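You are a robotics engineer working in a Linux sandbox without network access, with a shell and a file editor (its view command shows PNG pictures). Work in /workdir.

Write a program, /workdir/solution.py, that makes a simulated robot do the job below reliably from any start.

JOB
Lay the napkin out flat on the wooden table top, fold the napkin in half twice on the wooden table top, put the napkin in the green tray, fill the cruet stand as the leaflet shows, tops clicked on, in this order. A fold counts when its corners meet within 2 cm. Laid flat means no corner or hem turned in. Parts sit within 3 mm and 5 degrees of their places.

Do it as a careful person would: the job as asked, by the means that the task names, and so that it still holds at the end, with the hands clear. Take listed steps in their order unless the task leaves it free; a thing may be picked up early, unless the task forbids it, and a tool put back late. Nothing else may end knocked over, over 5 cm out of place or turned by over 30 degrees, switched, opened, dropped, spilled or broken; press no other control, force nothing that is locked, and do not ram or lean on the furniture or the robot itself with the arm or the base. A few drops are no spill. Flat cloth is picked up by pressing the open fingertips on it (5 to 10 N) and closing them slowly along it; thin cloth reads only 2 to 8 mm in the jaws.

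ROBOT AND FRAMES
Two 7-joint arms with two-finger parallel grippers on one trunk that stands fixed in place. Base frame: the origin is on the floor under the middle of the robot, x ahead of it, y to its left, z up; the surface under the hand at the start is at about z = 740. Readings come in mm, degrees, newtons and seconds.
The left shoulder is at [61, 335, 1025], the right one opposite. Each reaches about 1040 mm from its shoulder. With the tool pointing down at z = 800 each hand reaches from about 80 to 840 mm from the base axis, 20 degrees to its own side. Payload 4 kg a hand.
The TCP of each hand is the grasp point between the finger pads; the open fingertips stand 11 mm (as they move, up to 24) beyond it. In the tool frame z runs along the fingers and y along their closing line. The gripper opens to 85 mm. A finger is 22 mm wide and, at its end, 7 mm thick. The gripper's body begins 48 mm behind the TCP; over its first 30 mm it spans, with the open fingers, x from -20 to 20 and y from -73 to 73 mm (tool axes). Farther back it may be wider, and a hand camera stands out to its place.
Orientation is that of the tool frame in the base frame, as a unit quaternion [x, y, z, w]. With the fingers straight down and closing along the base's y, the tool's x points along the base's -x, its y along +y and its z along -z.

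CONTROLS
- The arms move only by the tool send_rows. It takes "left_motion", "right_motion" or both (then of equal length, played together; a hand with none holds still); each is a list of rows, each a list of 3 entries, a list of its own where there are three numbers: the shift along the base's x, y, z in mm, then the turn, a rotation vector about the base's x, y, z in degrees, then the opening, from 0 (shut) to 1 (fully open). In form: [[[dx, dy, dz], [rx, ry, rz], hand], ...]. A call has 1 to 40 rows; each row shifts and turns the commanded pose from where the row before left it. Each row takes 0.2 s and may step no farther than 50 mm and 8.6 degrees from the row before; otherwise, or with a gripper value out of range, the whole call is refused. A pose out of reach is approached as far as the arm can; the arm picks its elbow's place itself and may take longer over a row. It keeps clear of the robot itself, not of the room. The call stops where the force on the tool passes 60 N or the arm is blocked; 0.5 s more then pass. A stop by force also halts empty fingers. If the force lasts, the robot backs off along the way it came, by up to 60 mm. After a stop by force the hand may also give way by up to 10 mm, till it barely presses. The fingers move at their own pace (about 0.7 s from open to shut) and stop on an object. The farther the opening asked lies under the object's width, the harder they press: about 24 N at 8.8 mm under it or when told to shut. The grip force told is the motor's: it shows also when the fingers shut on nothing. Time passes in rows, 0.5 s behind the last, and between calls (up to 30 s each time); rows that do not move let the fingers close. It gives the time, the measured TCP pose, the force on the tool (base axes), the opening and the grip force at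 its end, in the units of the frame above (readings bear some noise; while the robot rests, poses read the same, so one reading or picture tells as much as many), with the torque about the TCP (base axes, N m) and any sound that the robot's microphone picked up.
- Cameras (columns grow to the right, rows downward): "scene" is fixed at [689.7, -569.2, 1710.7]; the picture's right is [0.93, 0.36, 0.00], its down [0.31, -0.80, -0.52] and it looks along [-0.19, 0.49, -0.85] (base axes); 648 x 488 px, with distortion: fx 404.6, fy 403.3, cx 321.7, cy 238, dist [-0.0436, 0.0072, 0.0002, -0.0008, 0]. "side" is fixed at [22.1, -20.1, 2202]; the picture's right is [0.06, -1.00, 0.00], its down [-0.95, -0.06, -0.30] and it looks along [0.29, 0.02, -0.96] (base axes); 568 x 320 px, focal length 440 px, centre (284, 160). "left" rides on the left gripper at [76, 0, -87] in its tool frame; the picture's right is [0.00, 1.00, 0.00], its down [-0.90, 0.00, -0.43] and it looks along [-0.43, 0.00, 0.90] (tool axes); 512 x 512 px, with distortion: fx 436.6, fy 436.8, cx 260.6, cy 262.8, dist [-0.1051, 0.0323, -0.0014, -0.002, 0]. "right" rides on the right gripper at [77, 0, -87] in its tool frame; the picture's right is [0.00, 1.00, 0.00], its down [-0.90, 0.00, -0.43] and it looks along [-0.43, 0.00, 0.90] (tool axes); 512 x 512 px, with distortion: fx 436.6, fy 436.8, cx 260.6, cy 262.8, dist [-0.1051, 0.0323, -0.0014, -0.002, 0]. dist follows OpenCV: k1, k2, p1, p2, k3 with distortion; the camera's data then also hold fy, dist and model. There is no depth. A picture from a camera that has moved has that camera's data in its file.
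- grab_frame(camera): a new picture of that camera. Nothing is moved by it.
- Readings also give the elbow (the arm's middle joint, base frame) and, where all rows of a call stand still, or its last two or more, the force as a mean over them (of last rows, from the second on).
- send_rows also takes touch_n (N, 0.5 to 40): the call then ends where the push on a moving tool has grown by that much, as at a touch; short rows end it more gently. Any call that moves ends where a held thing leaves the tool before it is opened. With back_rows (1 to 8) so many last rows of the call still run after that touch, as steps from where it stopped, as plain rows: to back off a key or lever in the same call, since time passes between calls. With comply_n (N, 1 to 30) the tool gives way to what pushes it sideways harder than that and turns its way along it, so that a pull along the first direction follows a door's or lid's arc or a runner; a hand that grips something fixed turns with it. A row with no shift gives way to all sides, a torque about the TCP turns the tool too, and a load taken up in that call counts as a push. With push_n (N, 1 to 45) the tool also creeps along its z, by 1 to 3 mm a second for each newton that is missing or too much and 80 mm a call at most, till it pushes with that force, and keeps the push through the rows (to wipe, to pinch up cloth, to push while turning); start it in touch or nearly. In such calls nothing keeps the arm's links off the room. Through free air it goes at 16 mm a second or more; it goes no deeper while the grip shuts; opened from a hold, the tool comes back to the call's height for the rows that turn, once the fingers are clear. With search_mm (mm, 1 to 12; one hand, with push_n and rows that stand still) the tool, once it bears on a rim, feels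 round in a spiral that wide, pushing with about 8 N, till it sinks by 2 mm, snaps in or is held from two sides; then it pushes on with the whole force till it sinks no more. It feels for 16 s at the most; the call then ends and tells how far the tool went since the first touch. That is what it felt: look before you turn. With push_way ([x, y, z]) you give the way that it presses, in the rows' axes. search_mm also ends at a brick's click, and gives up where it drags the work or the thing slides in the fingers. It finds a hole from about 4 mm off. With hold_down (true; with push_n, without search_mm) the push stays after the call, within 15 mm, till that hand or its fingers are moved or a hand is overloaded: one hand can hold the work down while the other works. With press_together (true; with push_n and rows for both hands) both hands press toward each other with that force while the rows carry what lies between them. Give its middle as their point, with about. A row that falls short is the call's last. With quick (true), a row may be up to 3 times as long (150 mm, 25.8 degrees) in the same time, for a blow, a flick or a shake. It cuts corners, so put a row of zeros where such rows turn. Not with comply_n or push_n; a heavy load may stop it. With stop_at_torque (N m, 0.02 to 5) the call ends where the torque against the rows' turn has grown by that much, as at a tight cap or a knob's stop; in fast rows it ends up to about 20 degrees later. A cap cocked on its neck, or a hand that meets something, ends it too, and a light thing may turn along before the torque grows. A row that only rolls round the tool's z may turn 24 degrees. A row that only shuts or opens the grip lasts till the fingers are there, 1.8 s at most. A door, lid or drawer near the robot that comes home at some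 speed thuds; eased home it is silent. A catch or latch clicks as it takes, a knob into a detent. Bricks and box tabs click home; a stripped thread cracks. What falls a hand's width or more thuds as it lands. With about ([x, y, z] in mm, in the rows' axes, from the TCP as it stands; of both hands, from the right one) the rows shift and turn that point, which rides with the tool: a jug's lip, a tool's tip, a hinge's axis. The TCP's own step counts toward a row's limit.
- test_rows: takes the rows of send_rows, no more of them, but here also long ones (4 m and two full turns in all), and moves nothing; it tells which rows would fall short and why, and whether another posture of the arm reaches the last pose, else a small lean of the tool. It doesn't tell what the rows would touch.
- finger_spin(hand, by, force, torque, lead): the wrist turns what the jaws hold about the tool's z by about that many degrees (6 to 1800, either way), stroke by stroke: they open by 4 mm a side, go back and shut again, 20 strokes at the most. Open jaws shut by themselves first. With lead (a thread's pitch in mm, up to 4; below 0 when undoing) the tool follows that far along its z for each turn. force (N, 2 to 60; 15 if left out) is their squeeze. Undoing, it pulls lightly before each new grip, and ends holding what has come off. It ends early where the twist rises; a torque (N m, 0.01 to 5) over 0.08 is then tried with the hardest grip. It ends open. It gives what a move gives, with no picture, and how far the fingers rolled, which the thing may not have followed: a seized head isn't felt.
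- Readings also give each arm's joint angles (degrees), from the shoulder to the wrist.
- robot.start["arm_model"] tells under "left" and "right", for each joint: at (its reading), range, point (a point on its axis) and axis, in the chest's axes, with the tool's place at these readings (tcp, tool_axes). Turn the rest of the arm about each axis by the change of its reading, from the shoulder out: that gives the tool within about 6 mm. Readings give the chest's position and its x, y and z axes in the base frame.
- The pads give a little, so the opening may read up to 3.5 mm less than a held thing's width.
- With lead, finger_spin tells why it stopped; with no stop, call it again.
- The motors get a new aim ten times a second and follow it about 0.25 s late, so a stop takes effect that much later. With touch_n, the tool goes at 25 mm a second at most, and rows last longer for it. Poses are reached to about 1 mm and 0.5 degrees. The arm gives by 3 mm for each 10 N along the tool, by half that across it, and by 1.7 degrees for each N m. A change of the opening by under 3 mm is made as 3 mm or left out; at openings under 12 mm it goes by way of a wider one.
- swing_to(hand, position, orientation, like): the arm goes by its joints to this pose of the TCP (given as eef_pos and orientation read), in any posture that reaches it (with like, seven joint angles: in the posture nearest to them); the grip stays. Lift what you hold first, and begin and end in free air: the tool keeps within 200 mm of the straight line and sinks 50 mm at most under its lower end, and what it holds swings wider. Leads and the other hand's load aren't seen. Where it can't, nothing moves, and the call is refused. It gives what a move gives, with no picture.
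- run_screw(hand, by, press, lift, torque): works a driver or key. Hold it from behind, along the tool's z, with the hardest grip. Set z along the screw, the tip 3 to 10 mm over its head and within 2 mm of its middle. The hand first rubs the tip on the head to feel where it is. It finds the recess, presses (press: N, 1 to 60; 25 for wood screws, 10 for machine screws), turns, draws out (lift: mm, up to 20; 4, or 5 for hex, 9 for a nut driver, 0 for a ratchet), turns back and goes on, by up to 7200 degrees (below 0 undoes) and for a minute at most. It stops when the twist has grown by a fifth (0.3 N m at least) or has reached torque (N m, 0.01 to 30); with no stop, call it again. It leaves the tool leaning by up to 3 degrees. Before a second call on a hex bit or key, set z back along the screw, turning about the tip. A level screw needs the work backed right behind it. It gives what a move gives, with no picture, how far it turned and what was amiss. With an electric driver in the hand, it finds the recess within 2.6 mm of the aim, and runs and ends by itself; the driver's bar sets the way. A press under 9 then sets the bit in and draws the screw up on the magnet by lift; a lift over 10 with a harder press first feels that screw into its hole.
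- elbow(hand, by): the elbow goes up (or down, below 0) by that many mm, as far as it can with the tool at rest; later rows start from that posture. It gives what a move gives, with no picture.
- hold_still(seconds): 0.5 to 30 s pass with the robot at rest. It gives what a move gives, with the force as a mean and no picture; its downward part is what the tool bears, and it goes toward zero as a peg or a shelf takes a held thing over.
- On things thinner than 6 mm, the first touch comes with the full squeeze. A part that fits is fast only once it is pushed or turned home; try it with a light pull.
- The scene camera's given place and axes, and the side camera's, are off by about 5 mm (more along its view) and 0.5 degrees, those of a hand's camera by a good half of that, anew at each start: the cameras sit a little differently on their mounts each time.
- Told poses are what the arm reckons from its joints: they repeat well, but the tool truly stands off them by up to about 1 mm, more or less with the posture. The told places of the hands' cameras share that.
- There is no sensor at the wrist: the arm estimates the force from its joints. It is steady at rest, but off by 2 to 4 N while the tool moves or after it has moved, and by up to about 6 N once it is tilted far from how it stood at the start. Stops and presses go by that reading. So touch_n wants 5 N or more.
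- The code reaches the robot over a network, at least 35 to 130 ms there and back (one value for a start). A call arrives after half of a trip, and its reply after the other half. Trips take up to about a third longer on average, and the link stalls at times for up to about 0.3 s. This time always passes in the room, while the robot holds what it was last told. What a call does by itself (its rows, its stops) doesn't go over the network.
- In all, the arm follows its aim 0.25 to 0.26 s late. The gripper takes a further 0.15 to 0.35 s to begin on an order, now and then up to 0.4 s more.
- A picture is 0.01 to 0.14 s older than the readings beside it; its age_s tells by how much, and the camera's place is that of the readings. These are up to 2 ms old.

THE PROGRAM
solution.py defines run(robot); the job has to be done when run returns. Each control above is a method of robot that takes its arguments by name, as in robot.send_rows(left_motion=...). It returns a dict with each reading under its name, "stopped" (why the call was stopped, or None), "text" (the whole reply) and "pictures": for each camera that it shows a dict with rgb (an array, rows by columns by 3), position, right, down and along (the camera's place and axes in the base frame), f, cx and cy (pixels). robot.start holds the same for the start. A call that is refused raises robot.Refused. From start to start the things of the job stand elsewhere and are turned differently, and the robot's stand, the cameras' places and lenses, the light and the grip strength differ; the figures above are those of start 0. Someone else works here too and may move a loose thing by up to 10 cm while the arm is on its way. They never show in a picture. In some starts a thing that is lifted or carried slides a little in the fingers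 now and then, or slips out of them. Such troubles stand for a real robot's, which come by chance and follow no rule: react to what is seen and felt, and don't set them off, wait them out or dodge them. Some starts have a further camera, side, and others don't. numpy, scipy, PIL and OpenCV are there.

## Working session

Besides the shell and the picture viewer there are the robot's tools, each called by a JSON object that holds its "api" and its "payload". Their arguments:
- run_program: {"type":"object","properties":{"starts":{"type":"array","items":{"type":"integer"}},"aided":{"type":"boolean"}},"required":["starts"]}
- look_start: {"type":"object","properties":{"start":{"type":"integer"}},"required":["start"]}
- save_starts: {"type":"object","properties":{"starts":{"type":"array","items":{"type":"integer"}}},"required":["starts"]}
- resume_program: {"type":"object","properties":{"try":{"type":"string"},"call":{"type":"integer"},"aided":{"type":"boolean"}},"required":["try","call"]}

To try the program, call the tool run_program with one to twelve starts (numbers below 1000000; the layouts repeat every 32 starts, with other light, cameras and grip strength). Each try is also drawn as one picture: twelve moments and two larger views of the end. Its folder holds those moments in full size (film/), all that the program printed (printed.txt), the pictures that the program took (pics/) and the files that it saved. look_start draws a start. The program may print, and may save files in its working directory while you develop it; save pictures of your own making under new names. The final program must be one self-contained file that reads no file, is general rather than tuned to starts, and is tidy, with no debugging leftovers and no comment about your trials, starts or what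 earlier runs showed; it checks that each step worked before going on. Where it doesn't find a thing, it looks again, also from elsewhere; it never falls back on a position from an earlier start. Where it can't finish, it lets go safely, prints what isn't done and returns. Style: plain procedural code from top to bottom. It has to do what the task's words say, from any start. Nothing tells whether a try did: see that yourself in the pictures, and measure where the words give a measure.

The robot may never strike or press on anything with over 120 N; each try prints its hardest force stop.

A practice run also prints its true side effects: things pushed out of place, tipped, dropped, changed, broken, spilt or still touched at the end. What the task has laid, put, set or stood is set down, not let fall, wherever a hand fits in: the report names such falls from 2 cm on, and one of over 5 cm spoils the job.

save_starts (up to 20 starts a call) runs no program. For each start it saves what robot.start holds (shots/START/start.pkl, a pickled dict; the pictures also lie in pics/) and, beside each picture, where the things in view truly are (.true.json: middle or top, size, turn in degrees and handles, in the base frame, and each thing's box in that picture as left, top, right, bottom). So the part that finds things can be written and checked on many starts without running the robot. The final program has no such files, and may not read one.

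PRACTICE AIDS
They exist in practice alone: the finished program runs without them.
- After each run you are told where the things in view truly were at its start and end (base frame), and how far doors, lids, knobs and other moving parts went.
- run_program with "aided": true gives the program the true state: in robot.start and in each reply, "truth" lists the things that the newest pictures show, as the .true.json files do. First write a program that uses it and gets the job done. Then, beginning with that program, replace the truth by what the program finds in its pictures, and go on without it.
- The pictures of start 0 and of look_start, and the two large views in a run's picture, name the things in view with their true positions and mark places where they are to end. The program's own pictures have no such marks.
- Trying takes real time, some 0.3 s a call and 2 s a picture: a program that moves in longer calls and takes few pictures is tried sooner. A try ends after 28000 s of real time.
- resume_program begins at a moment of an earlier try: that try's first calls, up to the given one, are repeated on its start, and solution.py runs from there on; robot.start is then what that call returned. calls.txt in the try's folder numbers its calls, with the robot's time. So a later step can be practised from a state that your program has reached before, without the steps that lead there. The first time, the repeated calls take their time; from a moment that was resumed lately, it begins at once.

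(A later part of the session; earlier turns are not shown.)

```bash
cd /workdir; ls runs | tr '\n' ' ' | cut -c1-3000; echo; for s in 112 113 116 122; do echo == $s; grep -v '^    ' runs/037_start$s/log.txt | cut -c1-150 | tail -42; done
```

```text
003_start0 004_start0 005_start0 006_start1 006_start13 006_start4 006_start6 007_start2 008_start2 009_start2 010_start2 011_start2 012_start2 013_start2 014_start2 015_start2 016_start2 017_start2 018_start2 019_start2 020_start0 020_start1 020_start15 020_start16 020_start17 020_start20 020_start26 020_start4 020_start5 020_start6 020_start8 020_start9 021_start32 021_start39 021_start41 021_start46 021_start49 021_start53 021_start55 021_start56 021_start58 021_start63 022_start34 023_start32 023_start36 023_start41 023_start46 023_start49 023_start53 023_start56 023_start58 024_start64 024_start66 025_start66 026_start66 027_start66 028_start66 029_start66 030_start66 031_start66 032_start66 033_start66 034_start66 035_start66 036_start66 037_start100 037_start103 037_start105 037_start107 037_start109 037_start112 037_start113 037_start116 037_start119 037_start122 037_start126 037_start96 038_start128 038_start130 038_start133 038_start134 038_start136 038_start138 038_start140 038_start142 038_start146 038_start149 038_start152 038_start155 039_start128 040_start149 041_start149 042_start149 043_start149 044_start149 045_start149 046_start149 047_start149 048_start149 049_start149 050_start149 051_start149 052_start149 053_start149 054_start149 055_start149 056_start149 057_start149 058_start149 059_start149 060_start149 061_start149 062_start162 062_start177 062_start187 063_start192 063_start194 063_start196 063_start197 063_start199 063_start204 063_start206 063_start208 063_start209 063_start210 063_start216 063_start219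 064_start194 065_start194 066_start194 067_start194 068_start194 070_start226 070_start239 070_start246 070_start254 070_start258 070_start286 070_start290 070_start322 070_start354 070_start386 070_start418 070_start450 

== 112
543 send_rows 793.5 l [ 480.  399. 1050.] [ 2. 17. 15. 86. -4. 78. 14.] r [ 391. -337.  839.] [ 20.  24.  28. 126. -20.  34.  53.]
  depth -1.0
544 send_rows 795.0 l [ 480.  399. 1050.] [ 2. 17. 15. 86. -4. 78. 14.] r [ 390. -337.  839.] [ 20.  24.  28. 126. -20.  34.  53.]
545 send_rows 796.2 l [ 480.  399. 1050.] [ 2. 17. 15. 86. -4. 78. 14.] r [ 391. -338.  894.] [ 24.  16.  32. 122. -13.  44.  46.]
press_home first top c545 t796
547 send_rows 798.0 l [ 480.  399. 1050.] [ 2. 17. 15. 86. -4. 78. 14.] r [ 390. -337.  895.] [ 15.  16.  21. 121.  -8.  44.  85.]
548 send_rows 799.4 l [ 480.  399. 1050.] [ 2. 17. 15. 86. -4. 78. 14.] r [ 390. -338.  863.] [ 15.  20.  21. 124. -11.  38.  88.]
549 send_rows 800.9 l [ 480.  399. 1050.] [ 2. 17. 15. 86. -4. 78. 14.] r [ 392. -337.  855.] [ 14.  21.  20. 124. -12.  37.  89.]
550 send_rows 802.0 l [ 480.  399. 1050.] [ 2. 17. 15. 86. -4. 78. 14.] r [ 391. -338.  910.] [ 17.  14.  22. 120.  -7.  47.  84.]
552 send_rows 803.3 l [ 480.  399. 1050.] [ 2. 17. 15. 86. -4. 78. 14.] r [ 445. -278.  984.] [ 23.  15.  20. 102.  -5.  64.  73.]
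  stand x074 [ 434. -316.  748.] s0.37 err [-2.3  0.8  0. ] -0.5
  PLACED first top true-seat [2.1 0.1 0. ] tilt 0
mount second top c553 t803
555 send_rows 806.7 l [ 480.  399. 1050.] [ 2. 17. 15. 86. -4. 78. 14.] r [ 598. -415.  934.] [ 12.  41.  40.  76. -27.  73.  14.]
  locate second top x075 [ 560. -406.  756.] tilt 0 to -180 s1.02 err [-0.3  1.2  0. ] tilt 0
558 send_rows 808.5 l [ 480.  399. 1050.] [ 2. 17. 15. 86. -4. 78. 14.] r [ 560. -406.  800.] [ 13.  46.  35.  94. -33.  50.  21.]
560 send_rows 809.5 l [ 480.  399. 1050.] [ 2. 17. 15. 86. -4. 78. 14.] r [ 560. -405.  786.] [ 12.  48.  34.  95. -34.  48.  22.]
561 send_rows 810.6 l [ 480.  399. 1050.] [ 2. 17. 15. 86. -4. 78. 14.] r [ 560. -406.  772.] [ 12.  49.  34.  94. -34.  48.  21.]
562 send_rows 812.5 l [ 480.  399. 1050.] [ 2. 17. 15. 86. -4. 78. 14.] r [ 560. -406.  772.] [ 12.  49.  34.  94. -34.  48.  21.]
563 send_rows 813.7 l [ 480.  399. 1050.] [ 2. 17. 15. 86. -4. 78. 14.] r [ 560. -406.  791.] [ 12.  47.  35.  94. -33.  50.  20.]
  took second top foot [-0.4 -0.  24.5] pitch 0 gf 41.5
fit_in second top c563 t814
565 send_rows 815.7 l [ 480.  399. 1050.] [ 2. 17. 15. 86. -4. 78. 14.] r [ 473. -316.  984.] [ 32.  20.  41.  98. -14.  67.  13.]
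  stand x076 [ 434. -316.  748.] s0.37 err [-2.3  0.8  0. ] -0.5
568 send_rows 817.5 l [ 480.  399. 1050.] [ 2. 17. 15. 86. -4. 78. 14.] r [ 454. -360.  877.] [ 23.  27.  38. 112. -22.  48.  27.]
570 send_rows 818.5 l [ 480.  399. 1050.] [ 2. 17. 15. 86. -4. 78. 14.] r [ 454. -360.  857.] [ 21.  29.  36. 113. -24.  45.  28.]
571 send_rows 820.0 l [ 480.  399. 1050.] [ 2. 17. 15. 86. -4. 78. 14.] r [ 454. -360.  849.] [ 21.  30.  35. 114. -25.  44.  29.]
572 send_rows 837.6 l [ 480.  399. 1050.] [ 2. 17. 15. 86. -4. 78. 14.] r [ 460. -358.  840.] [ 18.  32.  32. 113. -25.  43.  29.]
  depth 0.2
573 send_rows 839.2 l [ 480.  399. 1050.] [ 2. 17. 15. 86. -4. 78. 14.] r [ 460. -358.  840.] [ 18.  31.  32. 113. -25.  43.  29.]
574 send_rows 840.4 l [ 480.  399. 1050.] [ 2. 17. 15. 86. -4. 78. 14.] r [ 460. -361.  892.] [ 21.  26.  36. 109. -20.  51.  24.]
press_home second top c574 t840
576 send_rows 841.6 l [ 480.  399. 1050.] [ 2. 17. 15. 86. -4. 78. 14.] r [ 454. -360.  894.] [ 25.  26.  41. 110. -22.  52.   8.]
577 send_rows 843.0 l [ 480.  399. 1050.] [ 2. 17. 15. 86. -4. 78. 14.] r [ 453. -360.  863.] [ 23.  29.  38. 112. -24.  47.  10.]
578 send_rows 844.6 l [ 480.  399. 1050.] [ 2. 17. 15. 86. -4. 78. 14.] r [ 454. -360.  856.] [ 23.  30.  39. 113. -26.  46.  12.]
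579 send_rows 845.8 l [ 480.  399. 1050.] [ 2. 17. 15. 86. -4. 78. 14.] r [ 454. -360.  910.] [ 26.  24.  42. 109. -20.  54.   7.]
581 send_rows 846.8 l [ 480.  399. 1050.] [ 2. 17. 15. 86. -4. 78. 14.] r [ 472. -329.  983.] [ 32.  20.  44.  99. -15.  67.  -3.]
  stand x077 [ 436. -312.  748.] s0.37 err [0.2 1.5 0. ] -0.2
  PLACED second top true-seat [ 1.9 -0.2  0. ] tilt 0
DONE fill_stand t847 real 2069
584 send_rows 847.8 l [ 480.  400. 1050.] [ 2. 16. 15. 87. -4. 78. 14.] r [ 472. -329.  983.] [ 32.  20.  43.  99. -15.  67.  -3.]
586 send_rows 849.0 l [ 480.  400. 1050.] [ 2. 16. 15. 87. -4. 78. 14.] r [ 480. -430. 1050.] [ 16.  20.  43.  86. -14.  79.  27.]
== 113
705 send_rows 1135.3 l [ 479.  401. 1050.] [ 25.  20.  49.  87. -15.  80.  25.] r [ 298. -671.  846.] [  94.  -35.  140.  110. -148.  -46.   93.]
706 send_rows 1136.5 l [ 480.  401. 1050.] [ 25.  20.  49.  87. -15.  80.  25.] r [ 297. -671.  890.] [  91.  -31.  136.  107. -153.  -52.   97.]
708 send_rows 1137.9 l [ 480.  401. 1050.] [ 25.  20.  49.  87. -15.  80.  25.] r [ 327. -692.  976.] [  92.  -29.  132.   92. -158.  -69.  101.]
  stand x089 [ 343. -655.  740.] s0.29 err [-0.5 -0.   0. ] -0.5
  PLACED first top true-seat [ 0.2 -1.3 -1. ] tilt 0
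mount second top c709 t1138
711 send_rows 1141.4 l [ 480.  401. 1050.] [ 25.  20.  49.  87. -15.  80.  25.] r [ 689. -473.  925.] [ 148.  -61.  121.   47. -131.  -90.  159.]
  locate second top x090 [ 651. -463.  748.] tilt 0 to -0 s1.06 err [-0.6 -0.9  0. ] tilt 0
713 elbow 1143.8 l [ 480.  401. 1050.] [ 25.  20.  49.  87. -15.  80.  25.] r [ 688. -474.  926.] [ 158.  -53.  160.   46. -164.  -82.  172.]
715 send_rows 1145.3 l [ 480.  401. 1050.] [ 25.  20.  49.  87. -15.  80.  25.] r [ 652. -463.  792.] [ 147.  -60.  141.   69. -142.  -63.  156.]
717 send_rows 1146.3 l [ 480.  401. 1050.] [ 25.  20.  49.  87. -15.  80.  25.] r [ 651. -463.  778.] [ 146.  -62.  138.   70. -138.  -63.  154.]
718 send_rows 1147.5 l [ 480.  401. 1050.] [ 25.  20.  49.  87. -15.  80.  25.] r [ 651. -463.  764.] [ 145.  -64.  135.   71. -134.  -63.  151.]
719 send_rows 1149.2 l [ 480.  401. 1050.] [ 25.  20.  49.  87. -15.  80.  25.] r [ 651. -463.  764.] [ 145.  -64.  135.   71. -134.  -63.  151.]
720 send_rows 1150.4 l [ 480.  401. 1050.] [ 25.  20.  49.  87. -15.  80.  25.] r [ 652. -463.  782.] [ 144.  -63.  133.   70. -134.  -65.  152.]
  took second top foot [-0.1 -0.  24.2] pitch 0 gf 40.4
fit_in second top c720 t1150
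721 elbow 1152.5 l [ 480.  401. 1050.] [ 25.  20.  49.  87. -15.  80.  25.] r [ 652. -463.  783.] [ 159.  -55.  168.   69. -169.  -56.  173.]
723 send_rows 1155.9 l [ 480.  401. 1050.] [ 25.  20.  49.  87. -15.  80.  25.] r [ 365. -689.  975.] [  93.  -36.  121.   88. -148.  -74.  144.]
  stand x091 [ 343. -655.  740.] s0.29 err [-0.5 -0.   0. ] -0.5
726 send_rows 1158.5 l [ 480.  401. 1050.] [ 25.  20.  49.  87. -15.  80.  25.] r [ 360. -700.  870.] [  94.  -44.  127.   97. -140.  -60.  139.]
728 send_rows 1159.8 l [ 480.  401. 1050.] [ 25.  20.  49.  87. -15.  80.  25.] r [ 361. -699.  848.] [  96.  -45.  129.   98. -139.  -57.  138.]
729 send_rows 1161.3 l [ 480.  401. 1050.] [ 25.  20.  49.  87. -15.  80.  25.] r [ 361. -700.  839.] [  96.  -46.  129.   99. -137.  -56.  136.]
730 send_rows 1178.9 l [ 480.  401. 1050.] [ 25.  20.  49.  87. -15.  80.  25.] r [ 362. -702.  831.] [  94.  -49.  125.   99. -133.  -58.  133.]
  depth -0.4
731 send_rows 1180.7 l [ 480.  401. 1050.] [ 25.  20.  49.  87. -15.  80.  25.] r [ 362. -702.  831.] [  94.  -49.  125.   99. -133.  -58.  133.]
732 send_rows 1181.9 l [ 480.  401. 1050.] [ 25.  20.  49.  87. -15.  80.  25.] r [ 363. -704.  882.] [  92.  -46.  121.   96. -137.  -64.  136.]
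press_home second top c732 t1182
733 elbow 1184.1 l [ 480.  401. 1050.] [ 25.  20.  49.  87. -15.  80.  25.] r [ 363. -704.  882.] [ 114.  -34.  162.   95. -168.  -53.  164.]
735 send_rows 1185.8 l [ 480.  401. 1050.] [ 25.  20.  49.  87. -15.  80.  25.] r [ 361. -700.  887.] [  92.  -45.  120.   96. -137.  -65.  175.]
736 send_rows 1187.2 l [ 480.  401. 1050.] [ 25.  20.  49.  87. -15.  80.  25.] r [ 361. -699.  855.] [  91.  -51.  116.   98. -129.  -65.  169.]
737 send_rows 1188.7 l [ 480.  401. 1050.] [ 25.  20.  49.  87. -15.  80.  25.] r [ 362. -700.  848.] [  89.  -55.  112.   98. -125.  -67.  166.]
738 send_rows 1190.4 l [ 479.  402. 1050.] [ 25.  20.  49.  87. -15.  80.  25.] r [ 362. -701.  846.] [  90.  -55.  112.   99. -124.  -67.  165.]
739 send_rows 1191.6 l [ 480.  401. 1050.] [ 25.  20.  49.  87. -15.  80.  25.] r [ 361. -700.  888.] [  87.  -54.  105.   96. -126.  -74.  166.]
740 elbow 1193.0 l [ 480.  401. 1050.] [ 25.  20.  49.  87. -15.  80.  25.] r [ 361. -700.  888.] [  92.  -45.  120.   96. -137.  -65.  175.]
742 send_rows 1194.2 l [ 480.  401. 1050.] [ 25.  20.  49.  87. -15.  80.  25.] r [ 380. -669.  976.] [  89.  -47.   99.   90. -133.  -84.  166.]
  stand x092 [ 342. -656.  740.] s0.23 err [-1.2 -0.7  0. ] -0.2
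  PLACED second top true-seat [ 2.1 -0.4 -1. ] tilt 0
DONE fill_stand t1194 real 2896
745 send_rows 1195.2 l [ 480.  400. 1050.] [ 25.  20.  49.  88. -15.  79.  25.] r [ 380. -669.  976.] [  90.  -47.   99.   90. -133.  -84.  166.]
746 elbow 1196.4 l [ 480.  400. 1050.] [ 25.  20.  49.  88. -15.  79.  25.] r [ 380. -669.  976.] [  91.  -42.  108.   90. -140.  -79.  172.]
748 send_rows 1198.3 l [ 480.  400. 1050.] [ 25.  20.  49.  88. -15.  79.  25.] r [ 480. -430. 1050.] [ 118.  -42.   90.   86. -138.  -92.  155.]
749 swing_to 1215.2 l [ 480.  400. 1050.] [ 25.  20.  49.  88. -15.  79.  25.] r [ 480. -431. 1050.] [-11.  17.   4.  85.  -1.  78.  15.]
== 116
  depth 0.4
471 send_rows 753.0 l [ 480.  400. 1050.] [-11.  17.  -1.  86.   0.  78.   9.] r [ 276. -690.  832.] [-35.  35.  36. 110. -29.  44.  42.]
472 send_rows 754.4 l [ 480.  400. 1050.] [-11.  17.  -1.  86.   0.  78.   9.] r [ 276. -690.  887.] [-32.  29.  40. 107. -23.  52.  37.]
press_home first top c472 t754
474 send_rows 756.3 l [ 480.  400. 1050.] [-11.  17.  -1.  86.   0.  78.   9.] r [ 276. -690.  887.] [-40.  27.  26. 106. -15.  50.  75.]
475 send_rows 757.8 l [ 480.  400. 1050.] [-11.  17.  -1.  86.   0.  78.   9.] r [ 276. -689.  855.] [-41.  30.  26. 109. -18.  45.  78.]
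476 send_rows 759.3 l [ 480.  400. 1050.] [-11.  17.  -1.  86.   0.  78.   9.] r [ 276. -689.  847.] [-41.  31.  26. 109. -19.  44.  78.]
477 send_rows 761.1 l [ 480.  401. 1050.] [-11.  17.  -1.  86.   0.  78.   9.] r [ 276. -690.  846.] [-42.  31.  25. 109. -19.  44.  78.]
478 send_rows 762.5 l [ 480.  400. 1050.] [-11.  17.  -1.  86.   0.  78.   9.] r [ 275. -689.  890.] [-40.  27.  27. 106. -15.  50.  75.]
480 send_rows 763.8 l [ 480.  400. 1050.] [-11.  17.  -1.  86.   0.  78.   9.] r [ 350. -724.  976.] [-37.  29.  27.  84. -14.  71.  67.]
  stand x050 [ 308. -723.  740.] s0.27 err [-0.1  0.3  0. ] -0.2
  PLACED first top true-seat [ 1.9 -1.4 -1. ] tilt 0
mount second top c481 t764
483 send_rows 766.1 l [ 480.  400. 1050.] [-11.  17.  -1.  86.   0.  78.   9.] r [ 497. -527.  935.] [ -4.  31.  32.  90. -18.  64.  10.]
  locate second top x051 [ 461. -507.  756.] tilt 0 to -0 s1.14 err [0.6 0.4 0. ] tilt 0
486 send_rows 768.0 l [ 480.  400. 1050.] [-11.  17.  -1.  86.   0.  78.   9.] r [ 460. -508.  800.] [ -6.  38.  26. 108. -26.  39.  18.]
488 send_rows 769.1 l [ 480.  400. 1050.] [-11.  17.  -1.  86.   0.  78.   9.] r [ 461. -505.  787.] [ -6.  40.  26. 108. -27.  38.  18.]
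489 send_rows 770.5 l [ 480.  400. 1050.] [-11.  17.  -1.  86.   0.  78.   9.] r [ 460. -507.  772.] [ -8.  42.  24. 109. -28.  36.  20.]
490 send_rows 772.4 l [ 480.  400. 1050.] [-11.  17.  -1.  86.   0.  78.   9.] r [ 460. -507.  773.] [ -8.  41.  24. 109. -28.  36.  20.]
491 send_rows 773.6 l [ 480.  400. 1050.] [-11.  17.  -1.  86.   0.  78.   9.] r [ 460. -507.  791.] [ -7.  39.  26. 108. -26.  38.  18.]
  took second top foot [ 0.  -0.  24.6] pitch 0 gf 39.8
fit_in second top c491 t774
493 send_rows 776.0 l [ 480.  400. 1050.] [-11.  17.  -1.  86.   0.  78.   9.] r [ 337. -752.  976.] [-35.  32.  37.  81. -20.  73.  28.]
  stand x052 [ 308. -723.  740.] s0.27 err [-0.1  0.3  0. ] -0.2
496 send_rows 777.9 l [ 480.  400. 1050.] [-11.  17.  -1.  86.   0.  78.   9.] r [ 273. -756.  870.] [-41.  36.  35.  97. -25.  55.  40.]
498 send_rows 779.3 l [ 480.  400. 1050.] [-11.  17.  -1.  86.   0.  78.   9.] r [ 274. -757.  850.] [-42.  38.  34.  98. -26.  52.  41.]
499 send_rows 781.3 l [ 480.  400. 1050.] [-11.  17.  -1.  86.   0.  78.   9.] r [ 275. -756.  832.] [-43.  40.  32.  99. -27.  49.  42.]
  depth 0.2
500 send_rows 782.6 l [ 480.  400. 1050.] [-11.  17.  -1.  86.   0.  78.   9.] r [ 274. -757.  832.] [-43.  40.  32.  99. -27.  49.  42.]
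501 send_rows 783.8 l [ 480.  400. 1050.] [-11.  17.  -1.  86.   0.  78.   9.] r [ 274. -756.  886.] [-41.  35.  35.  95. -23.  57.  39.]
press_home second top c501 t784
503 send_rows 785.7 l [ 480.  400. 1050.] [-11.  17.  -1.  86.   0.  78.   9.] r [ 273. -758.  887.] [-48.  33.  23.  95. -15.  55.  74.]
504 send_rows 787.2 l [ 480.  400. 1050.] [-11.  17.  -1.  86.   0.  78.   9.] r [ 274. -756.  855.] [-49.  36.  22.  97. -16.  51.  74.]
505 send_rows 788.8 l [ 480.  400. 1050.] [-11.  17.  -1.  86.   0.  78.   9.] r [ 274. -757.  847.] [-49.  36.  22.  97. -17.  50.  75.]
506 send_rows 790.6 l [ 480.  401. 1050.] [-11.  17.  -1.  86.   0.  78.   9.] r [ 274. -757.  846.] [-50.  37.  21.  97. -17.  49.  75.]
507 send_rows 791.8 l [ 480.  400. 1050.] [-11.  17.  -1.  86.   0.  78.   9.] r [ 274. -756.  887.] [-49.  33.  23.  95. -14.  55.  73.]
509 send_rows 794.0 l [ 480.  400. 1050.] [-11.  17.  -1.  86.   0.  78.   9.] r [ 346. -726.  976.] [-40.  28.  23.  84. -12.  70.  61.]
  stand x053 [ 308. -723.  740.] s0.26 err [-0.8  0.1  0. ] -0.3
  PLACED second top true-seat [ 2.  -0.3 -1. ] tilt 0
DONE fill_stand t794 real 1827
512 send_rows 795.1 l [ 480.  400. 1050.] [-11.  17.  -1.  86.   0.  78.   9.] r [ 346. -726.  976.] [-40.  28.  23.  84. -12.  70.  61.]
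514 send_rows 797.4 l [ 480.  400. 1050.] [-10.  17.  -1.  86.   0.  78.   9.] r [ 480. -429. 1050.] [-3. 17. 14. 85. -4. 78. 18.]
== 122
425 elbow 746.5 l [ 480.  400. 1049.] [11. 17. 29. 87. -8. 78. 18.] r [ 472. -637.  906.] [   9.   63.   13.  111.   85.   79. -173.]
427 send_rows 750.7 l [ 480.  400. 1049.] [11. 17. 29. 87. -8. 78. 18.] r [ 473. -654.  923.] [-66.  46. -54.  80.  37.  73. -13.]
428 send_rows 752.1 l [ 480.  400. 1049.] [11. 17. 29. 87. -8. 78. 18.] r [ 472. -654.  891.] [-65.  48. -52.  82.  39.  69. -14.]
429 send_rows 753.6 l [ 480.  400. 1049.] [11. 17. 29. 87. -8. 78. 18.] r [ 472. -654.  883.] [-65.  48. -51.  83.  39.  68. -14.]
430 send_rows 755.4 l [ 479.  401. 1049.] [11. 17. 29. 87. -8. 78. 18.] r [ 474. -655.  882.] [-65.  48. -50.  83.  39.  67. -15.]
431 send_rows 756.6 l [ 480.  400. 1049.] [11. 17. 29. 87. -8. 78. 18.] r [ 472. -655.  920.] [-65.  45. -52.  80.  36.  72. -12.]
432 elbow 758.7 l [ 480.  400. 1049.] [11. 17. 29. 87. -8. 78. 18.] r [ 472. -654.  921.] [-47.  36. -14.  80.   9.  64.   8.]
434 send_rows 759.8 l [ 480.  400. 1049.] [11. 17. 29. 87. -8. 78. 18.] r [ 466. -692.  976.] [-49.  36. -14.  70.   8.  75.  13.]
  stand x045 [ 430. -676.  740.] s0.29 err [1.5 0.8 0. ] -0.3
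  PLACED second pourer true-seat [-0.4  0.7 -2. ] tilt 0
mount first top c435 t760
437 send_rows 762.3 l [ 480.  400. 1049.] [11. 17. 29. 87. -8. 78. 18.] r [ 714. -470.  989.] [-16.  51. -13.  39.  11.  85.  -7.]
  locate first top x046 [ 698. -466.  748.] tilt 0 to 0 s0.87 err [1.2 1.1 0. ] tilt 0
440 send_rows 764.4 l [ 480.  400. 1049.] [11. 17. 29. 87. -8. 78. 18.] r [ 698. -466.  792.] [-17.  61. -13.  54.  13.  66.  -9.]
442 send_rows 765.6 l [ 480.  400. 1049.] [11. 17. 29. 87. -8. 78. 18.] r [ 698. -466.  779.] [-17.  62. -13.  54.  13.  64.  -9.]
443 send_rows 766.8 l [ 480.  400. 1049.] [11. 17. 29. 87. -8. 78. 18.] r [ 698. -466.  765.] [-17.  63. -13.  55.  13.  63. -10.]
444 send_rows 768.7 l [ 480.  400. 1049.] [11. 17. 29. 87. -8. 78. 18.] r [ 698. -466.  765.] [-17.  64. -13.  54.  13.  63. -10.]
445 send_rows 769.9 l [ 480.  400. 1049.] [11. 17. 29. 87. -8. 78. 18.] r [ 698. -466.  783.] [-17.  62. -13.  54.  12.  65. -10.]
  took first top foot [ 0.  -0.  24.6] pitch 0 gf 29.9
fit_in first top c445 t770
447 send_rows 772.6 l [ 480.  400. 1049.] [11. 17. 28. 87. -8. 78. 18.] r [ 450. -711.  975.] [-47.  35.  -5.  70.   3.  74. -18.]
  stand x047 [ 430. -676.  740.] s0.29 err [1.5 0.8 0. ] -0.3
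450 send_rows 774.6 l [ 480.  400. 1049.] [11. 17. 28. 87. -8. 78. 18.] r [ 387. -698.  870.] [-51.  35.  -4.  92.   3.  53. -14.]
452 send_rows 775.9 l [ 480.  400. 1049.] [11. 17. 28. 87. -8. 78. 18.] r [ 388. -698.  849.] [-51.  37.  -4.  93.   3.  50. -14.]
453 send_rows 777.6 l [ 480.  400. 1049.] [11. 17. 28. 87. -8. 78. 18.] r [ 388. -699.  840.] [-51.  38.  -3.  94.   3.  48. -14.]
454 send_rows 782.7 l [ 480.  400. 1049.] [11. 17. 28. 87. -8. 78. 18.] r [ 389. -700.  831.] [-50.  39.  -3.  94.   3.  48. -14.]
  depth -1.0
455 send_rows 783.9 l [ 480.  400. 1049.] [11. 17. 28. 87. -8. 78. 18.] r [ 389. -700.  830.] [-50.  39.  -3.  94.   3.  48. -14.]
456 send_rows 785.1 l [ 480.  400. 1049.] [11. 17. 28. 87. -8. 78. 18.] r [ 389. -700.  885.] [-50.  34.  -3.  90.   2.  56. -14.]
press_home first top c456 t785
458 send_rows 787.0 l [ 480.  400. 1049.] [11. 17. 28. 87. -8. 78. 18.] r [ 388. -698.  887.] [-42.  34.  10.  91.  -7.  56. -54.]
459 send_rows 788.3 l [ 480.  400. 1049.] [11. 17. 28. 87. -8. 78. 18.] r [ 387. -697.  855.] [-42.  36.  10.  93.  -8.  51. -53.]
460 send_rows 789.8 l [ 480.  400. 1049.] [11. 17. 28. 87. -8. 78. 18.] r [ 387. -698.  848.] [-42.  37.  10.  94.  -8.  50. -53.]
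461 send_rows 791.6 l [ 480.  400. 1049.] [11. 17. 28. 87. -8. 78. 18.] r [ 388. -699.  846.] [-42.  37.  10.  94.  -8.  50. -53.]
462 send_rows 793.0 l [ 480.  400. 1049.] [11. 17. 28. 87. -8. 78. 18.] r [ 388. -698.  886.] [-42.  34.  11.  91.  -7.  56. -53.]
464 send_rows 794.3 l [ 480.  400. 1049.] [11. 17. 28. 87. -8. 78. 18.] r [ 418. -714.  976.] [-40.  32.  12.  75.  -7.  73. -56.]
  stand x048 [ 431. -679.  740.] s0.30 err [ 2.1 -1.7  0. ] 0.5
  PLACED first top true-seat [-0.4  1.9 -1. ] tilt 0
Not done: mounting the second top (its bottle is not in the stand)
DONE fill_stand t794 real 1857
467 send_rows 795.3 l [ 480.  400. 1050.] [11. 17. 28. 87. -8. 78. 18.] r [ 418. -715.  976.] [-40.  32.  12.  75.  -7.  73. -56.]
469 send_rows 798.8 l [ 480.  400. 1050.] [11. 17. 28. 87. -8. 78. 18.] r [ 479. -430. 1051.] [-26.  18. -18.  85.   6.  78.   8.]
```

```bash
cd /workdir; f(){ grep -vE '^[0-9]+ |^    c[0-9]|^  stand x|^  depth' runs/037_start$1/log.txt | cut -c1-140; }; for s in 112 113 116 122; do echo == $s; f $s | grep -n -B9 -A1 -m1 'Not done'; done
```

```text
== 112
86-  took oil cruet foot [ 1.  0. 68.] pitch 0 gf 41.4
87-fit_in oil cruet c384 t628
88-  PLACED oil cruet true-seat [ 1.1 -0.6  0. ] tilt 0
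89-  sits oil cruet True
90-mount vinegar cruet c400 t643
91-survey  c403 t647
92-survey  c412 t655
93-survey  c421 t666
94-survey  c430 t675
95:Not done: mounting the vinegar cruet (the vinegar cruet was not found)
96-mount cheese shaker c439 t686
== 113
150-    elbow [  76.  -40.  117.  128. -142.  -36.  148.] -> [  84.  -32.  133.  127. -162.  -31.  169.]
151-mount second pourer c647 t1072
152-survey  c650 t1076
153-    elbow [  78.  -41.  101.  111. -136.  -67.  137.] -> [ 105.  -21.  153.  110. -168.  -52.  172.]
154-    elbow [ 134.  -32.   97.   80. -143.  -86.  152.] -> [ 151.  -16.  140.   79. -168.  -78.  173.]
155-    elbow [  80.  -36.  110.  111. -142.  -62.  143.] -> [ 104.  -21.  151.  110. -167.  -52.  171.]
156-survey  c665 t1093
157-    elbow [ 133.  -32.   96.   80. -143.  -86.  151.] -> [ 151.  -16.  140.   80. -168.  -77.  173.]
158-    elbow [  80.  -37.  108.  111. -141.  -63.  142.] -> [ 107.  -21.  155.  110. -169.  -52.  173.]
159:Not done: mounting the second pourer (the second pourer was not found)
160-mount first top c679 t1107
== 116
109-    test: right hand would fall short: row 1 (row 1: joint 6 at its end ; short by 10.0 mm and 1.0 degrees; another posture of the arm reach
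110-    test: right hand would fall short: row 1 (row 1: joint 6 at its end ; short by 10.0 mm and 1.0 degrees; another posture of the arm reach
111-    test: right hand would fall short: row 1 (row 1: joint 6 at its end ; short by 10.0 mm and 1.0 degrees; another posture of the arm reach
112-    test: right hand would fall short: row 1 (row 1: joint 6 at its end ; short by 10.0 mm and 1.0 degrees; another posture of the arm reach
113-    test: right hand would fall short: row 1 (row 1: joint 6 at its end ; short by 10.0 mm and 1.0 degrees; another posture of the arm reach
114-    test: right hand would fall short: row 1 (row 1: joint 6 at its end ; short by 10.0 mm and 1.0 degrees; another posture of the arm reach
115-    test: right hand would fall short: row 1 (row 1: joint 6 at its end ; short by 10.0 mm and 1.0 degrees; another posture of the arm reach
116-    test: right hand would fall short: row 1 (row 1: joint 6 at its end ; short by 10.0 mm and 1.0 degrees; another posture of the arm reach
117-    test: right hand would fall short: row 1 (row 1: joint 6 at its end ; short by 10.0 mm and 1.0 degrees; another posture of the arm reach
118:Not done: mounting the first pourer (the hand cannot get at the first pourer to press it on)
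119-mount second pourer c422 t694
== 122
90-fit_in cheese shaker c341 t623
91-  PLACED cheese shaker true-seat [-1.4  0.7  0. ] tilt 0
92-  sits cheese shaker True
93-mount chili shaker c357 t638
94-  locate chili shaker x039 [ 532. -558.  763.] tilt 90 to -87 s1.03 err [ 2.2 -1.2  0.5] tilt 90
95-  took chili shaker NONE
96-  took chili shaker foot [-46.3  -0.   11.8] pitch 90 gf 29.7
97-lay_ready chili shaker c367 t649
98-set_aside chili shaker c367 t649
99:Not done: mounting the chili shaker (there is no room to set the chili shaker upright)
100-mount first pourer c372 t677
```

```bash
cd /workdir; cat dev/p0_core.py
```

```text
import cv2
import numpy as np
from scipy import ndimage, optimize
from scipy.spatial.transform import Rotation

# All lengths are in mm and all angles in degrees, in the base frame.
HANDS = ("left", "right")
SHOULDER = {"left": np.array([61.0, 335.0, 1025.0]), "right": np.array([61.0, -335.0, 1025.0])}
UP = np.array([0.0, 0.0, 1.0])
FULL_OPENING = 85.0
CAMERA_IN_TOOL = np.array([76.5, 0.0, -87.0])
CAMERA_PITCH = 25.4
UPPER_ARM, FOREARM, TOOL_LENGTH = 420.8, 314.3, 310.0
ARM_REACH = (258.0, 716.0)

# What the program knows: the robot, its last reply, the grips asked for and all that was seen.
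state = {}


class Unfinished(Exception):
    """A step of the job could not be done."""


class Lost(Exception):
    """The hand missed a thing, or no longer has it."""


# ---------------------------------------------------------------- geometry

def unit(vector):
    vector = np.asarray(vector, float)
    return vector / max(np.linalg.norm(vector), 1e-9)


def heading(vector):
    return np.degrees(np.arctan2(vector[1], vector[0]))


def direction(angle):
    return np.array([np.cos(np.radians(angle)), np.sin(np.radians(angle))])


def wrap(angle, period=360.0):
    return (angle + period / 2) % period - period / 2


def at_height(xy, z):
    return np.array([xy[0], xy[1], z], float)


def distance(a, b):
    return float(np.linalg.norm(np.asarray(a)[:2] - np.asarray(b)[:2]))


def turn(rotation_vector):
    return Rotation.from_rotvec(rotation_vector, degrees=True).as_matrix()


def turn_between(first, second):
    return Rotation.from_matrix(second @ first.T).as_rotvec(degrees=True)


def tool_axes(yaw, lean=(0.0, 0.0)):
    """Fingers down with the camera on the side `yaw`, then tipped so that they point along `lean`."""
    return turn([lean[1], -lean[0], 0.0]) @ turn([0.0, 0.0, yaw]) @ np.diag([1.0, -1.0, -1.0])


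def yaw_and_lean(axes):
    lean = unit(axes[:2, 2]) * np.degrees(np.arccos(np.clip(-axes[2, 2], -1, 1)))
    return heading(turn([-lean[1], lean[0], 0.0]) @ axes[:, 0]), lean


def bearing(hand, point):
    """The yaw at which the wrist is in the middle of its range."""
    return heading(np.asarray(point)[:2] - SHOULDER[hand][:2])


def arm_shape(hand, point, axes):
    """The wrist's distance from the shoulder, and how far the upper arm leans out with the elbow at its highest."""
    wrist = point - TOOL_LENGTH * axes[:, 2] - SHOULDER[hand]
    reach = np.linalg.norm(wrist)
    spread = np.arccos(min((UPPER_ARM ** 2 + reach ** 2 - FOREARM ** 2) / (2 * UPPER_ARM * reach), 1.0))
    return reach, np.degrees(np.arccos(wrist[2] / reach) - spread)


def wrist_in_range(hand, point, axes, slack=0.0):
    """The upper arm has to stay leaning out: upright, it lets the shoulder wind round to its end stop."""
    reach, leaning = arm_shape(hand, point, axes)
    return ARM_REACH[0] - slack < reach < ARM_REACH[1] + slack and leaning > 10 - slack / 2


def comfortable(hand, point, axes):
    """Whether a pose lies well within the arm's range."""
    return wrist_in_range(hand, point, axes) and abs(wrap(yaw_and_lean(axes)[0] - bearing(hand, point))) <= 135


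def eased(hand, point, axes):
    """The pose with the fingers leaning as much farther out or in as the arm's reach asks."""
    outward = direction(bearing(hand, point))
    for angle in sorted(range(-45, 60, 3), key=abs):
        leaning = turn([outward[1] * angle, -outward[0] * angle, 0.0]) @ axes
        if wrist_in_range(hand, point, leaning):
            return point, leaning
    return point, axes


# ---------------------------------------------------------------- motion

def reading(hand, name):
    return np.array(state["reply"][f"{hand}_{name}"], float)


def position(hand):
    return reading(hand, "eef_pos")


def orientation(hand):
    return Rotation.from_quat(reading(hand, "orientation")).as_matrix()


def opening(hand):
    return float(reading(hand, "opening"))


def wound_yaw(hand):
    """The hand's yaw, with the full turn that its wrist stands in."""
    model = state["robot"].start["arm_model"][hand]
    sense = -np.sign(np.dot(model["axis"][6], model["tool_axes"][2]))
    rough = sense * reading(hand, "joint angles")[[4, 6]].sum() + bearing(hand, position(hand))
    return rough + wrap(yaw_and_lean(orientation(hand))[0] - rough)


def posture(hand, point, axes):
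    """A pose as six numbers that can be blended without passing the wrist's end stop."""
    yaw, lean = yaw_and_lean(axes)
    return np.r_[point, bearing(hand, point) + wrap(yaw - bearing(hand, point)), lean]


def route(stops, speed=45.0, origin=None):
    """Poses along straight lines through stops {hand: (point, axes)}, from an origin or from where the hands are."""
    here = {hand: posture(hand, *origin[hand]) if origin else
            np.r_[position(hand), wound_yaw(hand), yaw_and_lean(orientation(hand))[1]] for hand in stops[0]}
    paths = {hand: [] for hand in here}
    turn_rate = min(8.0, speed / 3 + 1)
    for stop in stops:
        steps = {hand: posture(hand, *pose) - here[hand] for hand, pose in stop.items()}
        count = int(max(max(np.linalg.norm(step[:3]) / speed, np.linalg.norm(step[3:]) / turn_rate)
                        for step in steps.values())) + 1
        for hand, step in steps.items():
            values = here[hand] + np.outer(np.arange(1, count + 1) / count, step)
            paths[hand] += [(value[:3], tool_axes(value[3], value[4:])) for value in values]
            here[hand] = values[-1]
    return paths


def path_to(goals, speed=45.0):
    return route([goals], speed)


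def rows_along(paths):
    motions = {}
    for hand, path in paths.items():
        poses = [(position(hand), orientation(hand))] + list(path)
        motions[f"{hand}_motion"] = [
            [(b[0] - a[0]).tolist(), turn_between(a[1], b[1]).tolist(), state["grip"][hand] / FULL_OPENING]
            for a, b in zip(poses, poses[1:])]
    return motions


def send(motions, **options):
    """Plays rows of any number; returns why they were stopped, or None."""
    for first in range(0, len(next(iter(motions.values()))), 40):
        part = {name: rows[first:first + 40] for name, rows in motions.items()}
        state["reply"] = state["robot"].send_rows(**part, **options)
        state["clicks"] += any(line.startswith("heard") and "snap" in line for line in state["reply"]["text"].splitlines())
        if state["reply"]["stopped"]:
            break
    return state["reply"]["stopped"]


def follow(paths, **options):
    return send(rows_along(paths), **options)


def move(hand, point, axes=None, speed=45.0, **options):
    axes = orientation(hand) if axes is None else axes
    return follow(path_to({hand: (np.asarray(point, float), axes)}, speed), **options)


def shift(hands, step, speed=45.0, **options):
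    return follow(path_to({hand: (position(hand) + step, orientation(hand)) for hand in hands}, speed), **options)


def stands_at(hand, point, axes):
    return np.linalg.norm(position(hand) - point) < 4 and np.linalg.norm(turn_between(orientation(hand), axes)) < 3


def raise_elbow(hand, droop=45.0):
    """Brings the elbow back up where it has sunk to one side."""
    highest = SHOULDER[hand][2] + UPPER_ARM * np.cos(np.radians(arm_shape(hand, position(hand), orientation(hand))[1]))
    if highest - reading(hand, "elbow")[2] > droop:
        state["reply"] = state["robot"].elbow(hand=hand, by=float(highest - reading(hand, "elbow")[2]))


def in_reach(paths):
    sparse = {hand: path[::-(len(path) // 40 + 1)][::-1] for hand, path in paths.items()}
    motions = rows_along(sparse)
    return "fall short" not in state["robot"].test_rows(**motions)["text"]


def set_grip(hands, widths, **options):
    """Takes the fingers through the given openings while the hands stand still."""
    still = [0.0, 0.0, 0.0]
    rows = [[still, still, float(width) / FULL_OPENING] for width in widths]
    state["grip"].update({hand: float(widths[-1]) for hand in hands})
    return send({f"{hand}_motion": rows for hand in hands}, **options)


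def fingertip_reach(width):
    """How far the fingertips stand beyond the TCP at an opening."""
    return float(np.interp(width, [0, 20, 35, 50, 65, 75, 85], [24.4, 24.2, 23.3, 21.5, 18.5, 15.4, 11.0]))


# ---------------------------------------------------------------- cameras

def project(picture, points):
    """Pixel places of points."""
    offset = np.asarray(points, float) - picture["position"]
    depth = np.maximum(offset @ picture["along"], 1.0)
    x = np.clip(offset @ picture["right"] / depth, -1.2, 1.2)
    y = np.clip(offset @ picture["down"] / depth, -1.2, 1.2)
    k1, k2, p1, p2, k3 = picture.get("dist", np.zeros(5))
    r = x * x + y * y
    scale = 1 + r * (k1 + r * (k2 + r * k3))
    return np.stack([picture["cx"] + picture["f"] * (x * scale + 2 * p1 * x * y + p2 * (r + 2 * x * x)),
                     picture["cy"] + picture.get("fy", picture["f"]) * (y * scale + p1 * (r + 2 * y * y) + 2 * p2 * x * y)], -1)


def sight_lines(picture, pixels):
    """Unit vectors from the camera through pixels."""
    matrix = np.array([[picture["f"], 0, picture["cx"]], [0, picture.get("fy", picture["f"]), picture["cy"]], [0, 0, 1]])
    flat = cv2.undistortPoints(np.asarray(pixels, float).reshape(-1, 1, 2), matrix,
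                               np.asarray(picture.get("dist", np.zeros(5)), float)).reshape(-1, 2)
    lines = np.outer(flat[:, 0], picture["right"]) + np.outer(flat[:, 1], picture["down"]) + picture["along"]
    return lines / np.linalg.norm(lines, axis=1, keepdims=True)


def on_level(picture, pixels, z):
    """Where the sight lines through pixels meet the level z."""
    lines = sight_lines(picture, pixels)
    return picture["position"] + lines * ((z - picture["position"][2]) / lines[:, 2:])


def looking_down(camera_point, yaw=0.0, lean=(0.0, 0.0)):
    """The hand's pose that puts its camera at a point, looking down but for `lean`."""
    axes = turn([lean[1], -lean[0], 0.0]) @ tool_axes(yaw, direction(yaw) * CAMERA_PITCH)
    return camera_point - axes @ CAMERA_IN_TOOL, axes
```

```bash
cd /workdir; cat dev/p3_find.py | sed -n 1,150p; ls runs/037_start112 | grep -E 'x0(4[5-9]|5[0-9]|6[0-2]).*png'; ls runs/037_start113 | grep -E 'x0(7[5-9]|8[0-6]).*png'
```

```text
# ---------------------------------------------------------------- finding things

def strokes(*lines):
    """Places (radius, height, angle) on a round part; in each line one or more of the three run over a range."""
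    return np.vstack([np.column_stack([np.linspace(*np.broadcast_to(value, 2), count) for value in line])
                      for *line, count in lines])


# How round parts look. Angles count from the side that faces the camera. Rings and flanks are edges;
# a cue is to show on its first places and not on its second.
FRONT, ROUND = (-70, 70), (0, 337.5)
LOOKS = {
    "cruet": {"rings": strokes((22.7, 29, FRONT, 9), (22.7, 59, FRONT, 9), (20, 4, FRONT, 6), (8.8, 108, ROUND, 16)),
              "flanks": strokes((22.7, (31, 56), 90, 5), (9.2, (90, 106), 90, 4), (20, (8, 24), 90, 2)),
              "label": (strokes((22.7, 32, FRONT, 7), (22.7, 56, FRONT, 7), (22.7, 44, (-80, 80), 5)),
                        strokes((22.7, 25, FRONT, 7), (22.7, 63, FRONT, 7), (25, (33, 54), 90, 3), (25, (33, 54), -90, 3)))},
    "shaker": {"rings": strokes((22.7, 27.5, FRONT, 9), (22.7, 45.5, FRONT, 9), (20, 4, FRONT, 6), (16.2, 72, ROUND, 16),
                                (18.5, 57, FRONT, 6)),
               "flanks": strokes((22.7, (29, 43), 90, 4), (18.8, (60, 70), 90, 2), (20, (8, 24), 90, 3)),
               "label": (strokes((22.7, 30, FRONT, 7), (22.7, 43, FRONT, 7)),
                         strokes((25, (28, 44), 90, 3), (25, (28, 44), -90, 3), (22.7, -2, FRONT, 5), (22, 73, (110, 250), 5))),
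               "grey": (strokes((18.8, 66, (-50, 50), 5)), strokes((22.7, 12, (-50, 50), 5)))},
    "top": {"rings": strokes((22.5, 12, (100, 260), 10), (22.5, 0, FRONT, 6)),
            "flanks": strokes((22.5, (3, 10), 90, 2)),
            "hole": (strokes((11.3, 16, (0, 348.75), 32), (0.7, 16, (0, 315), 8)),
                     strokes((5.7, 16, ROUND, 16), (16.5, 16, ROUND, 16)))},
    "pourer": {"rings": strokes((13, 12, FRONT, 8), (13, 0, FRONT, 8)),
               "flanks": strokes((13, (2, 14), 90, 4), ((4.0, 2.3), (23, 39), 90, 7)),
               "black": (strokes((13, 2, FRONT, 7), (13, 10, FRONT, 7)),
                         strokes((15, (2, 10), 90, 4), (15, (2, 10), -90, 4), (13, 14.5, FRONT, 7), (14, -2, FRONT, 7)))}}


def contrast(picture, name, sigma, inside, outside):
    layer = softened(picture, name, sigma)
    return sample(layer, project(picture, inside)).mean(-1) - sample(layer, project(picture, outside)).mean(-1)


def resting(kind, values):
    """Feet and axes of parts that rest with (x, y) under their grip height, tilted so much toward a heading."""
    xy, toward, tilt = values[:, :2], np.radians(values[:, 2]), np.radians(np.clip(values[:, 3], 0, 122))
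    radius = SHAPES[kind][0][0]
    gap = board_distance(xy)
    standing = tilt < 0.8
    outward = np.arctan2(board_distance(xy + [0, 1]) - gap, board_distance(xy + [1, 0]) - gap)
    propped = np.arctan2(BOARD[2], gap + radius) * (gap > 0) * (gap < radius - 2)
    toward, tilt = np.where(standing, outward, toward), np.where(standing, propped, np.maximum(tilt, 1.57 if kind == "pourer" else 1.43))
    axes = np.column_stack([np.sin(tilt) * np.cos(toward), np.sin(tilt) * np.sin(toward), np.cos(tilt)])
    downhill = np.column_stack([np.cos(tilt) * np.cos(toward), np.cos(tilt) * np.sin(toward), -np.sin(tilt)])
    feet = np.c_[xy, np.zeros(len(xy))] - axes * MIDDLE[kind]
    lowest = np.array([feet + axes * along + downhill * r for r, *ends in SHAPES[kind] for along in ends])
    floor = TABLE + BOARD[2] * (board_distance(lowest[..., :2]) < -2)
    feet[:, 2] += np.where(standing & (gap < 0), TABLE + BOARD[2] - feet[:, 2], (floor - lowest[..., 2]).max(0))
    return feet, axes


def part_match(picture, name, feet, axes, sigma):
    """How well parts in the given poses match a picture, and how much of each the picture has in view."""
    looks = LOOKS[KINDS[name]]
    sideways = np.cross(axes, picture["position"] - feet)
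    sideways /= np.linalg.norm(sideways, axis=1, keepdims=True) + 1e-9
    frames = np.stack([np.cross(sideways, axes), sideways, axes], 1)

    from_below = ((picture["position"] - feet) * axes).sum(1) < 0

    def placed(places):
        radius, angle = places[:, 0], np.radians(places[:, 2])
        front = radius * np.cos(angle) * np.where(from_below[:, None] & (places[:, 1] <= 0), -1, 1)
        return feet[:, None] + np.stack(np.broadcast_arrays(front, radius * np.sin(angle), places[:, 1]), -1) @ frames

    rings, flanks = looks["rings"], np.vstack([looks["flanks"], looks["flanks"] * [1, 1, -1]])
    points = placed(np.vstack([rings, flanks]))
    tangents = placed(np.vstack([rings + [0, 0, 3], flanks + [0, 1, 0]])) - points
    match = edge_match(picture, points, tangents, sigma).mean(1)
    for key, weight in (("label", 0.6), ("grey", 0.15), ("hole", 1.5), ("black", 0.6)):
        if key in looks:
            match += weight * contrast(picture, name if key == "label" else key, sigma / 2, *map(placed, looks[key]))
    return match, sample(picture["clear"], project(picture, points)).mean(1) ** 4


def over_views(matches):
    """One score from the matches in several pictures, each counted as far as it has the thing in view."""
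    match, weight = np.array(matches).transpose(1, 0, 2)
    return (match * weight).sum(0) / (weight.sum(0) + 0.15)


def on_table(points):
    """Whether points lie on the free table top, in front of the leaflet or beside it."""
    table = box_distance(points[..., :2] - state["board"]["foot"][:2] - TABLE_MIDDLE, TABLE_SIZE / 2) < 0
    behind = local(state["leaflet"], points)
    return table & ((behind[..., 0] < 0) | (np.abs(behind[..., 1]) > LEAFLET_WIDTH / 2))


def likely_places(picture, name):
    """Places on the table where the cue of a part is strongest."""
    kind = KINDS[name]
    size = int(radius_of(name) * picture["f"] / (picture["position"][2] - TABLE)) | 1
    layer = softened(picture, {"top": "hole", "pourer": "black"}.get(kind, name), 1.0) * picture["clear"]
    layer = cv2.blur(cv2.blur(layer, (size, size)), (size, size))
    rows, columns = np.nonzero((layer == cv2.dilate(layer, np.ones((size, size)))) & (layer > 0.02))
    order = np.argsort(-layer[rows, columns])
    places = on_level(picture, np.vstack([np.c_[columns, rows][order], [0, 0]]), TABLE + 4 + MIDDLE[kind])[:-1]
    free = on_table(places)
    if kind in ("top", "pourer"):
        free &= sample(softened(picture, "checks", 3.0), project(picture, places)) < 0.3
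        return list(places[free][:8, :2])
    return [place + depth * unit(place - picture["position"][:2]) for place in places[free][:3, :2] for depth in (0, 20)]


def find_part(pictures, name, places, avoid=()):
    """The best pose of a part near any of the places, clear of those to avoid, with its score."""
    kind = KINDS[name]
    tilts = {"top": [], "pourer": [90, 114]}.get(kind, [90])
    poses = [(0, 0)] + [(toward, tilt) for tilt in tilts for toward in range(0, 360, 20)]

    def score(values, sigma):
        feet, axes = resting(kind, values)
        marks = over_views([part_match(picture, name, feet, axes, sigma) for picture in pictures])
        for place, radius in avoid:
            marks -= np.linalg.norm(values[:, :2] - place[:2], axis=1) < radius
        return marks

    around = np.mgrid[-2:3, -2:3].reshape(2, -1).T * radius_of(name) / 4
    places = [place for index, place in enumerate(places) if all(distance(place, other) > 7 for other in places[:index])]
    if not places:
        return []
    guesses = np.array([[(*(place + offset), *pose) for offset in around for pose in poses] for place in places])
    rough = score(guesses.reshape(-1, 4), 2.0).reshape(len(places), -1)
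    spread = [2.5, 2.5, 8, 5 if kind == "pourer" else 1]
    fits = [best_fit(score, guesses[index][np.argsort(-rough[index])[:30]], spread) for index in np.argsort(-rough.max(1))[:4]]
    fits.sort(key=lambda fit: -fit[1])
    feet, axes = resting(kind, np.array([values for values, _ in fits]))
    return [{"foot": foot, "axis": axis, "score": mark} for foot, axis, (_, mark) in zip(feet, axes, fits)]


def outline(half_x, half_y, z, count=10):
    """Points round a level rectangle and the tangents there."""
    along = np.linspace(-0.9, 0.9, count)[:, None]
    sides = [([half_x * sign, 0, z] + along * [0, half_y, 0], [0, 1, 0]) for sign in (1, -1)]
    sides += [([0, half_y * sign, z] + along * [half_x, 0, 0], [1, 0, 0]) for sign in (1, -1)]
    return np.vstack([points for points, _ in sides]), np.repeat([tangent for _, tangent in sides], count, axis=0)


def circles(centres, radius, z, count=16):
    spokes = np.c_[direction(np.arange(count) * 360 / count).T, np.zeros(count)]
    return (np.vstack([at_height(centre, z) + radius * spokes for centre in centres]),
            np.tile(np.cross(UP, spokes), (len(centres), 1)))


x045_locate_stand-15.png
x046_locate_stand-15.png
x047_sits_in_place-oil-cruet.png
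x048_locate-vinegar-cruet.png
x049_survey.png
x050_survey.png
x051_locate-vinegar-cruet.png
x052_survey.png
x053_survey.png
x054_locate-vinegar-cruet.png
x055_survey.png
x056_survey.png
x057_locate-vinegar-cruet.png
x058_survey.png
x059_survey.png
x060_locate-vinegar-cruet.png
x061_locate-cheese-shaker.png
x062_locate_stand-30.png
x075_locate-second-pourer.png
x076_survey.png
x077_survey.png
x078_locate-second-pourer.png
x079_survey.png
x080_survey.png
x081_locate-second-pourer.png
x082_locate-second-pourer.png
x083_survey.png
x084_survey.png
x085_locate-second-pourer.png
x086_locate-second-pourer.png
```

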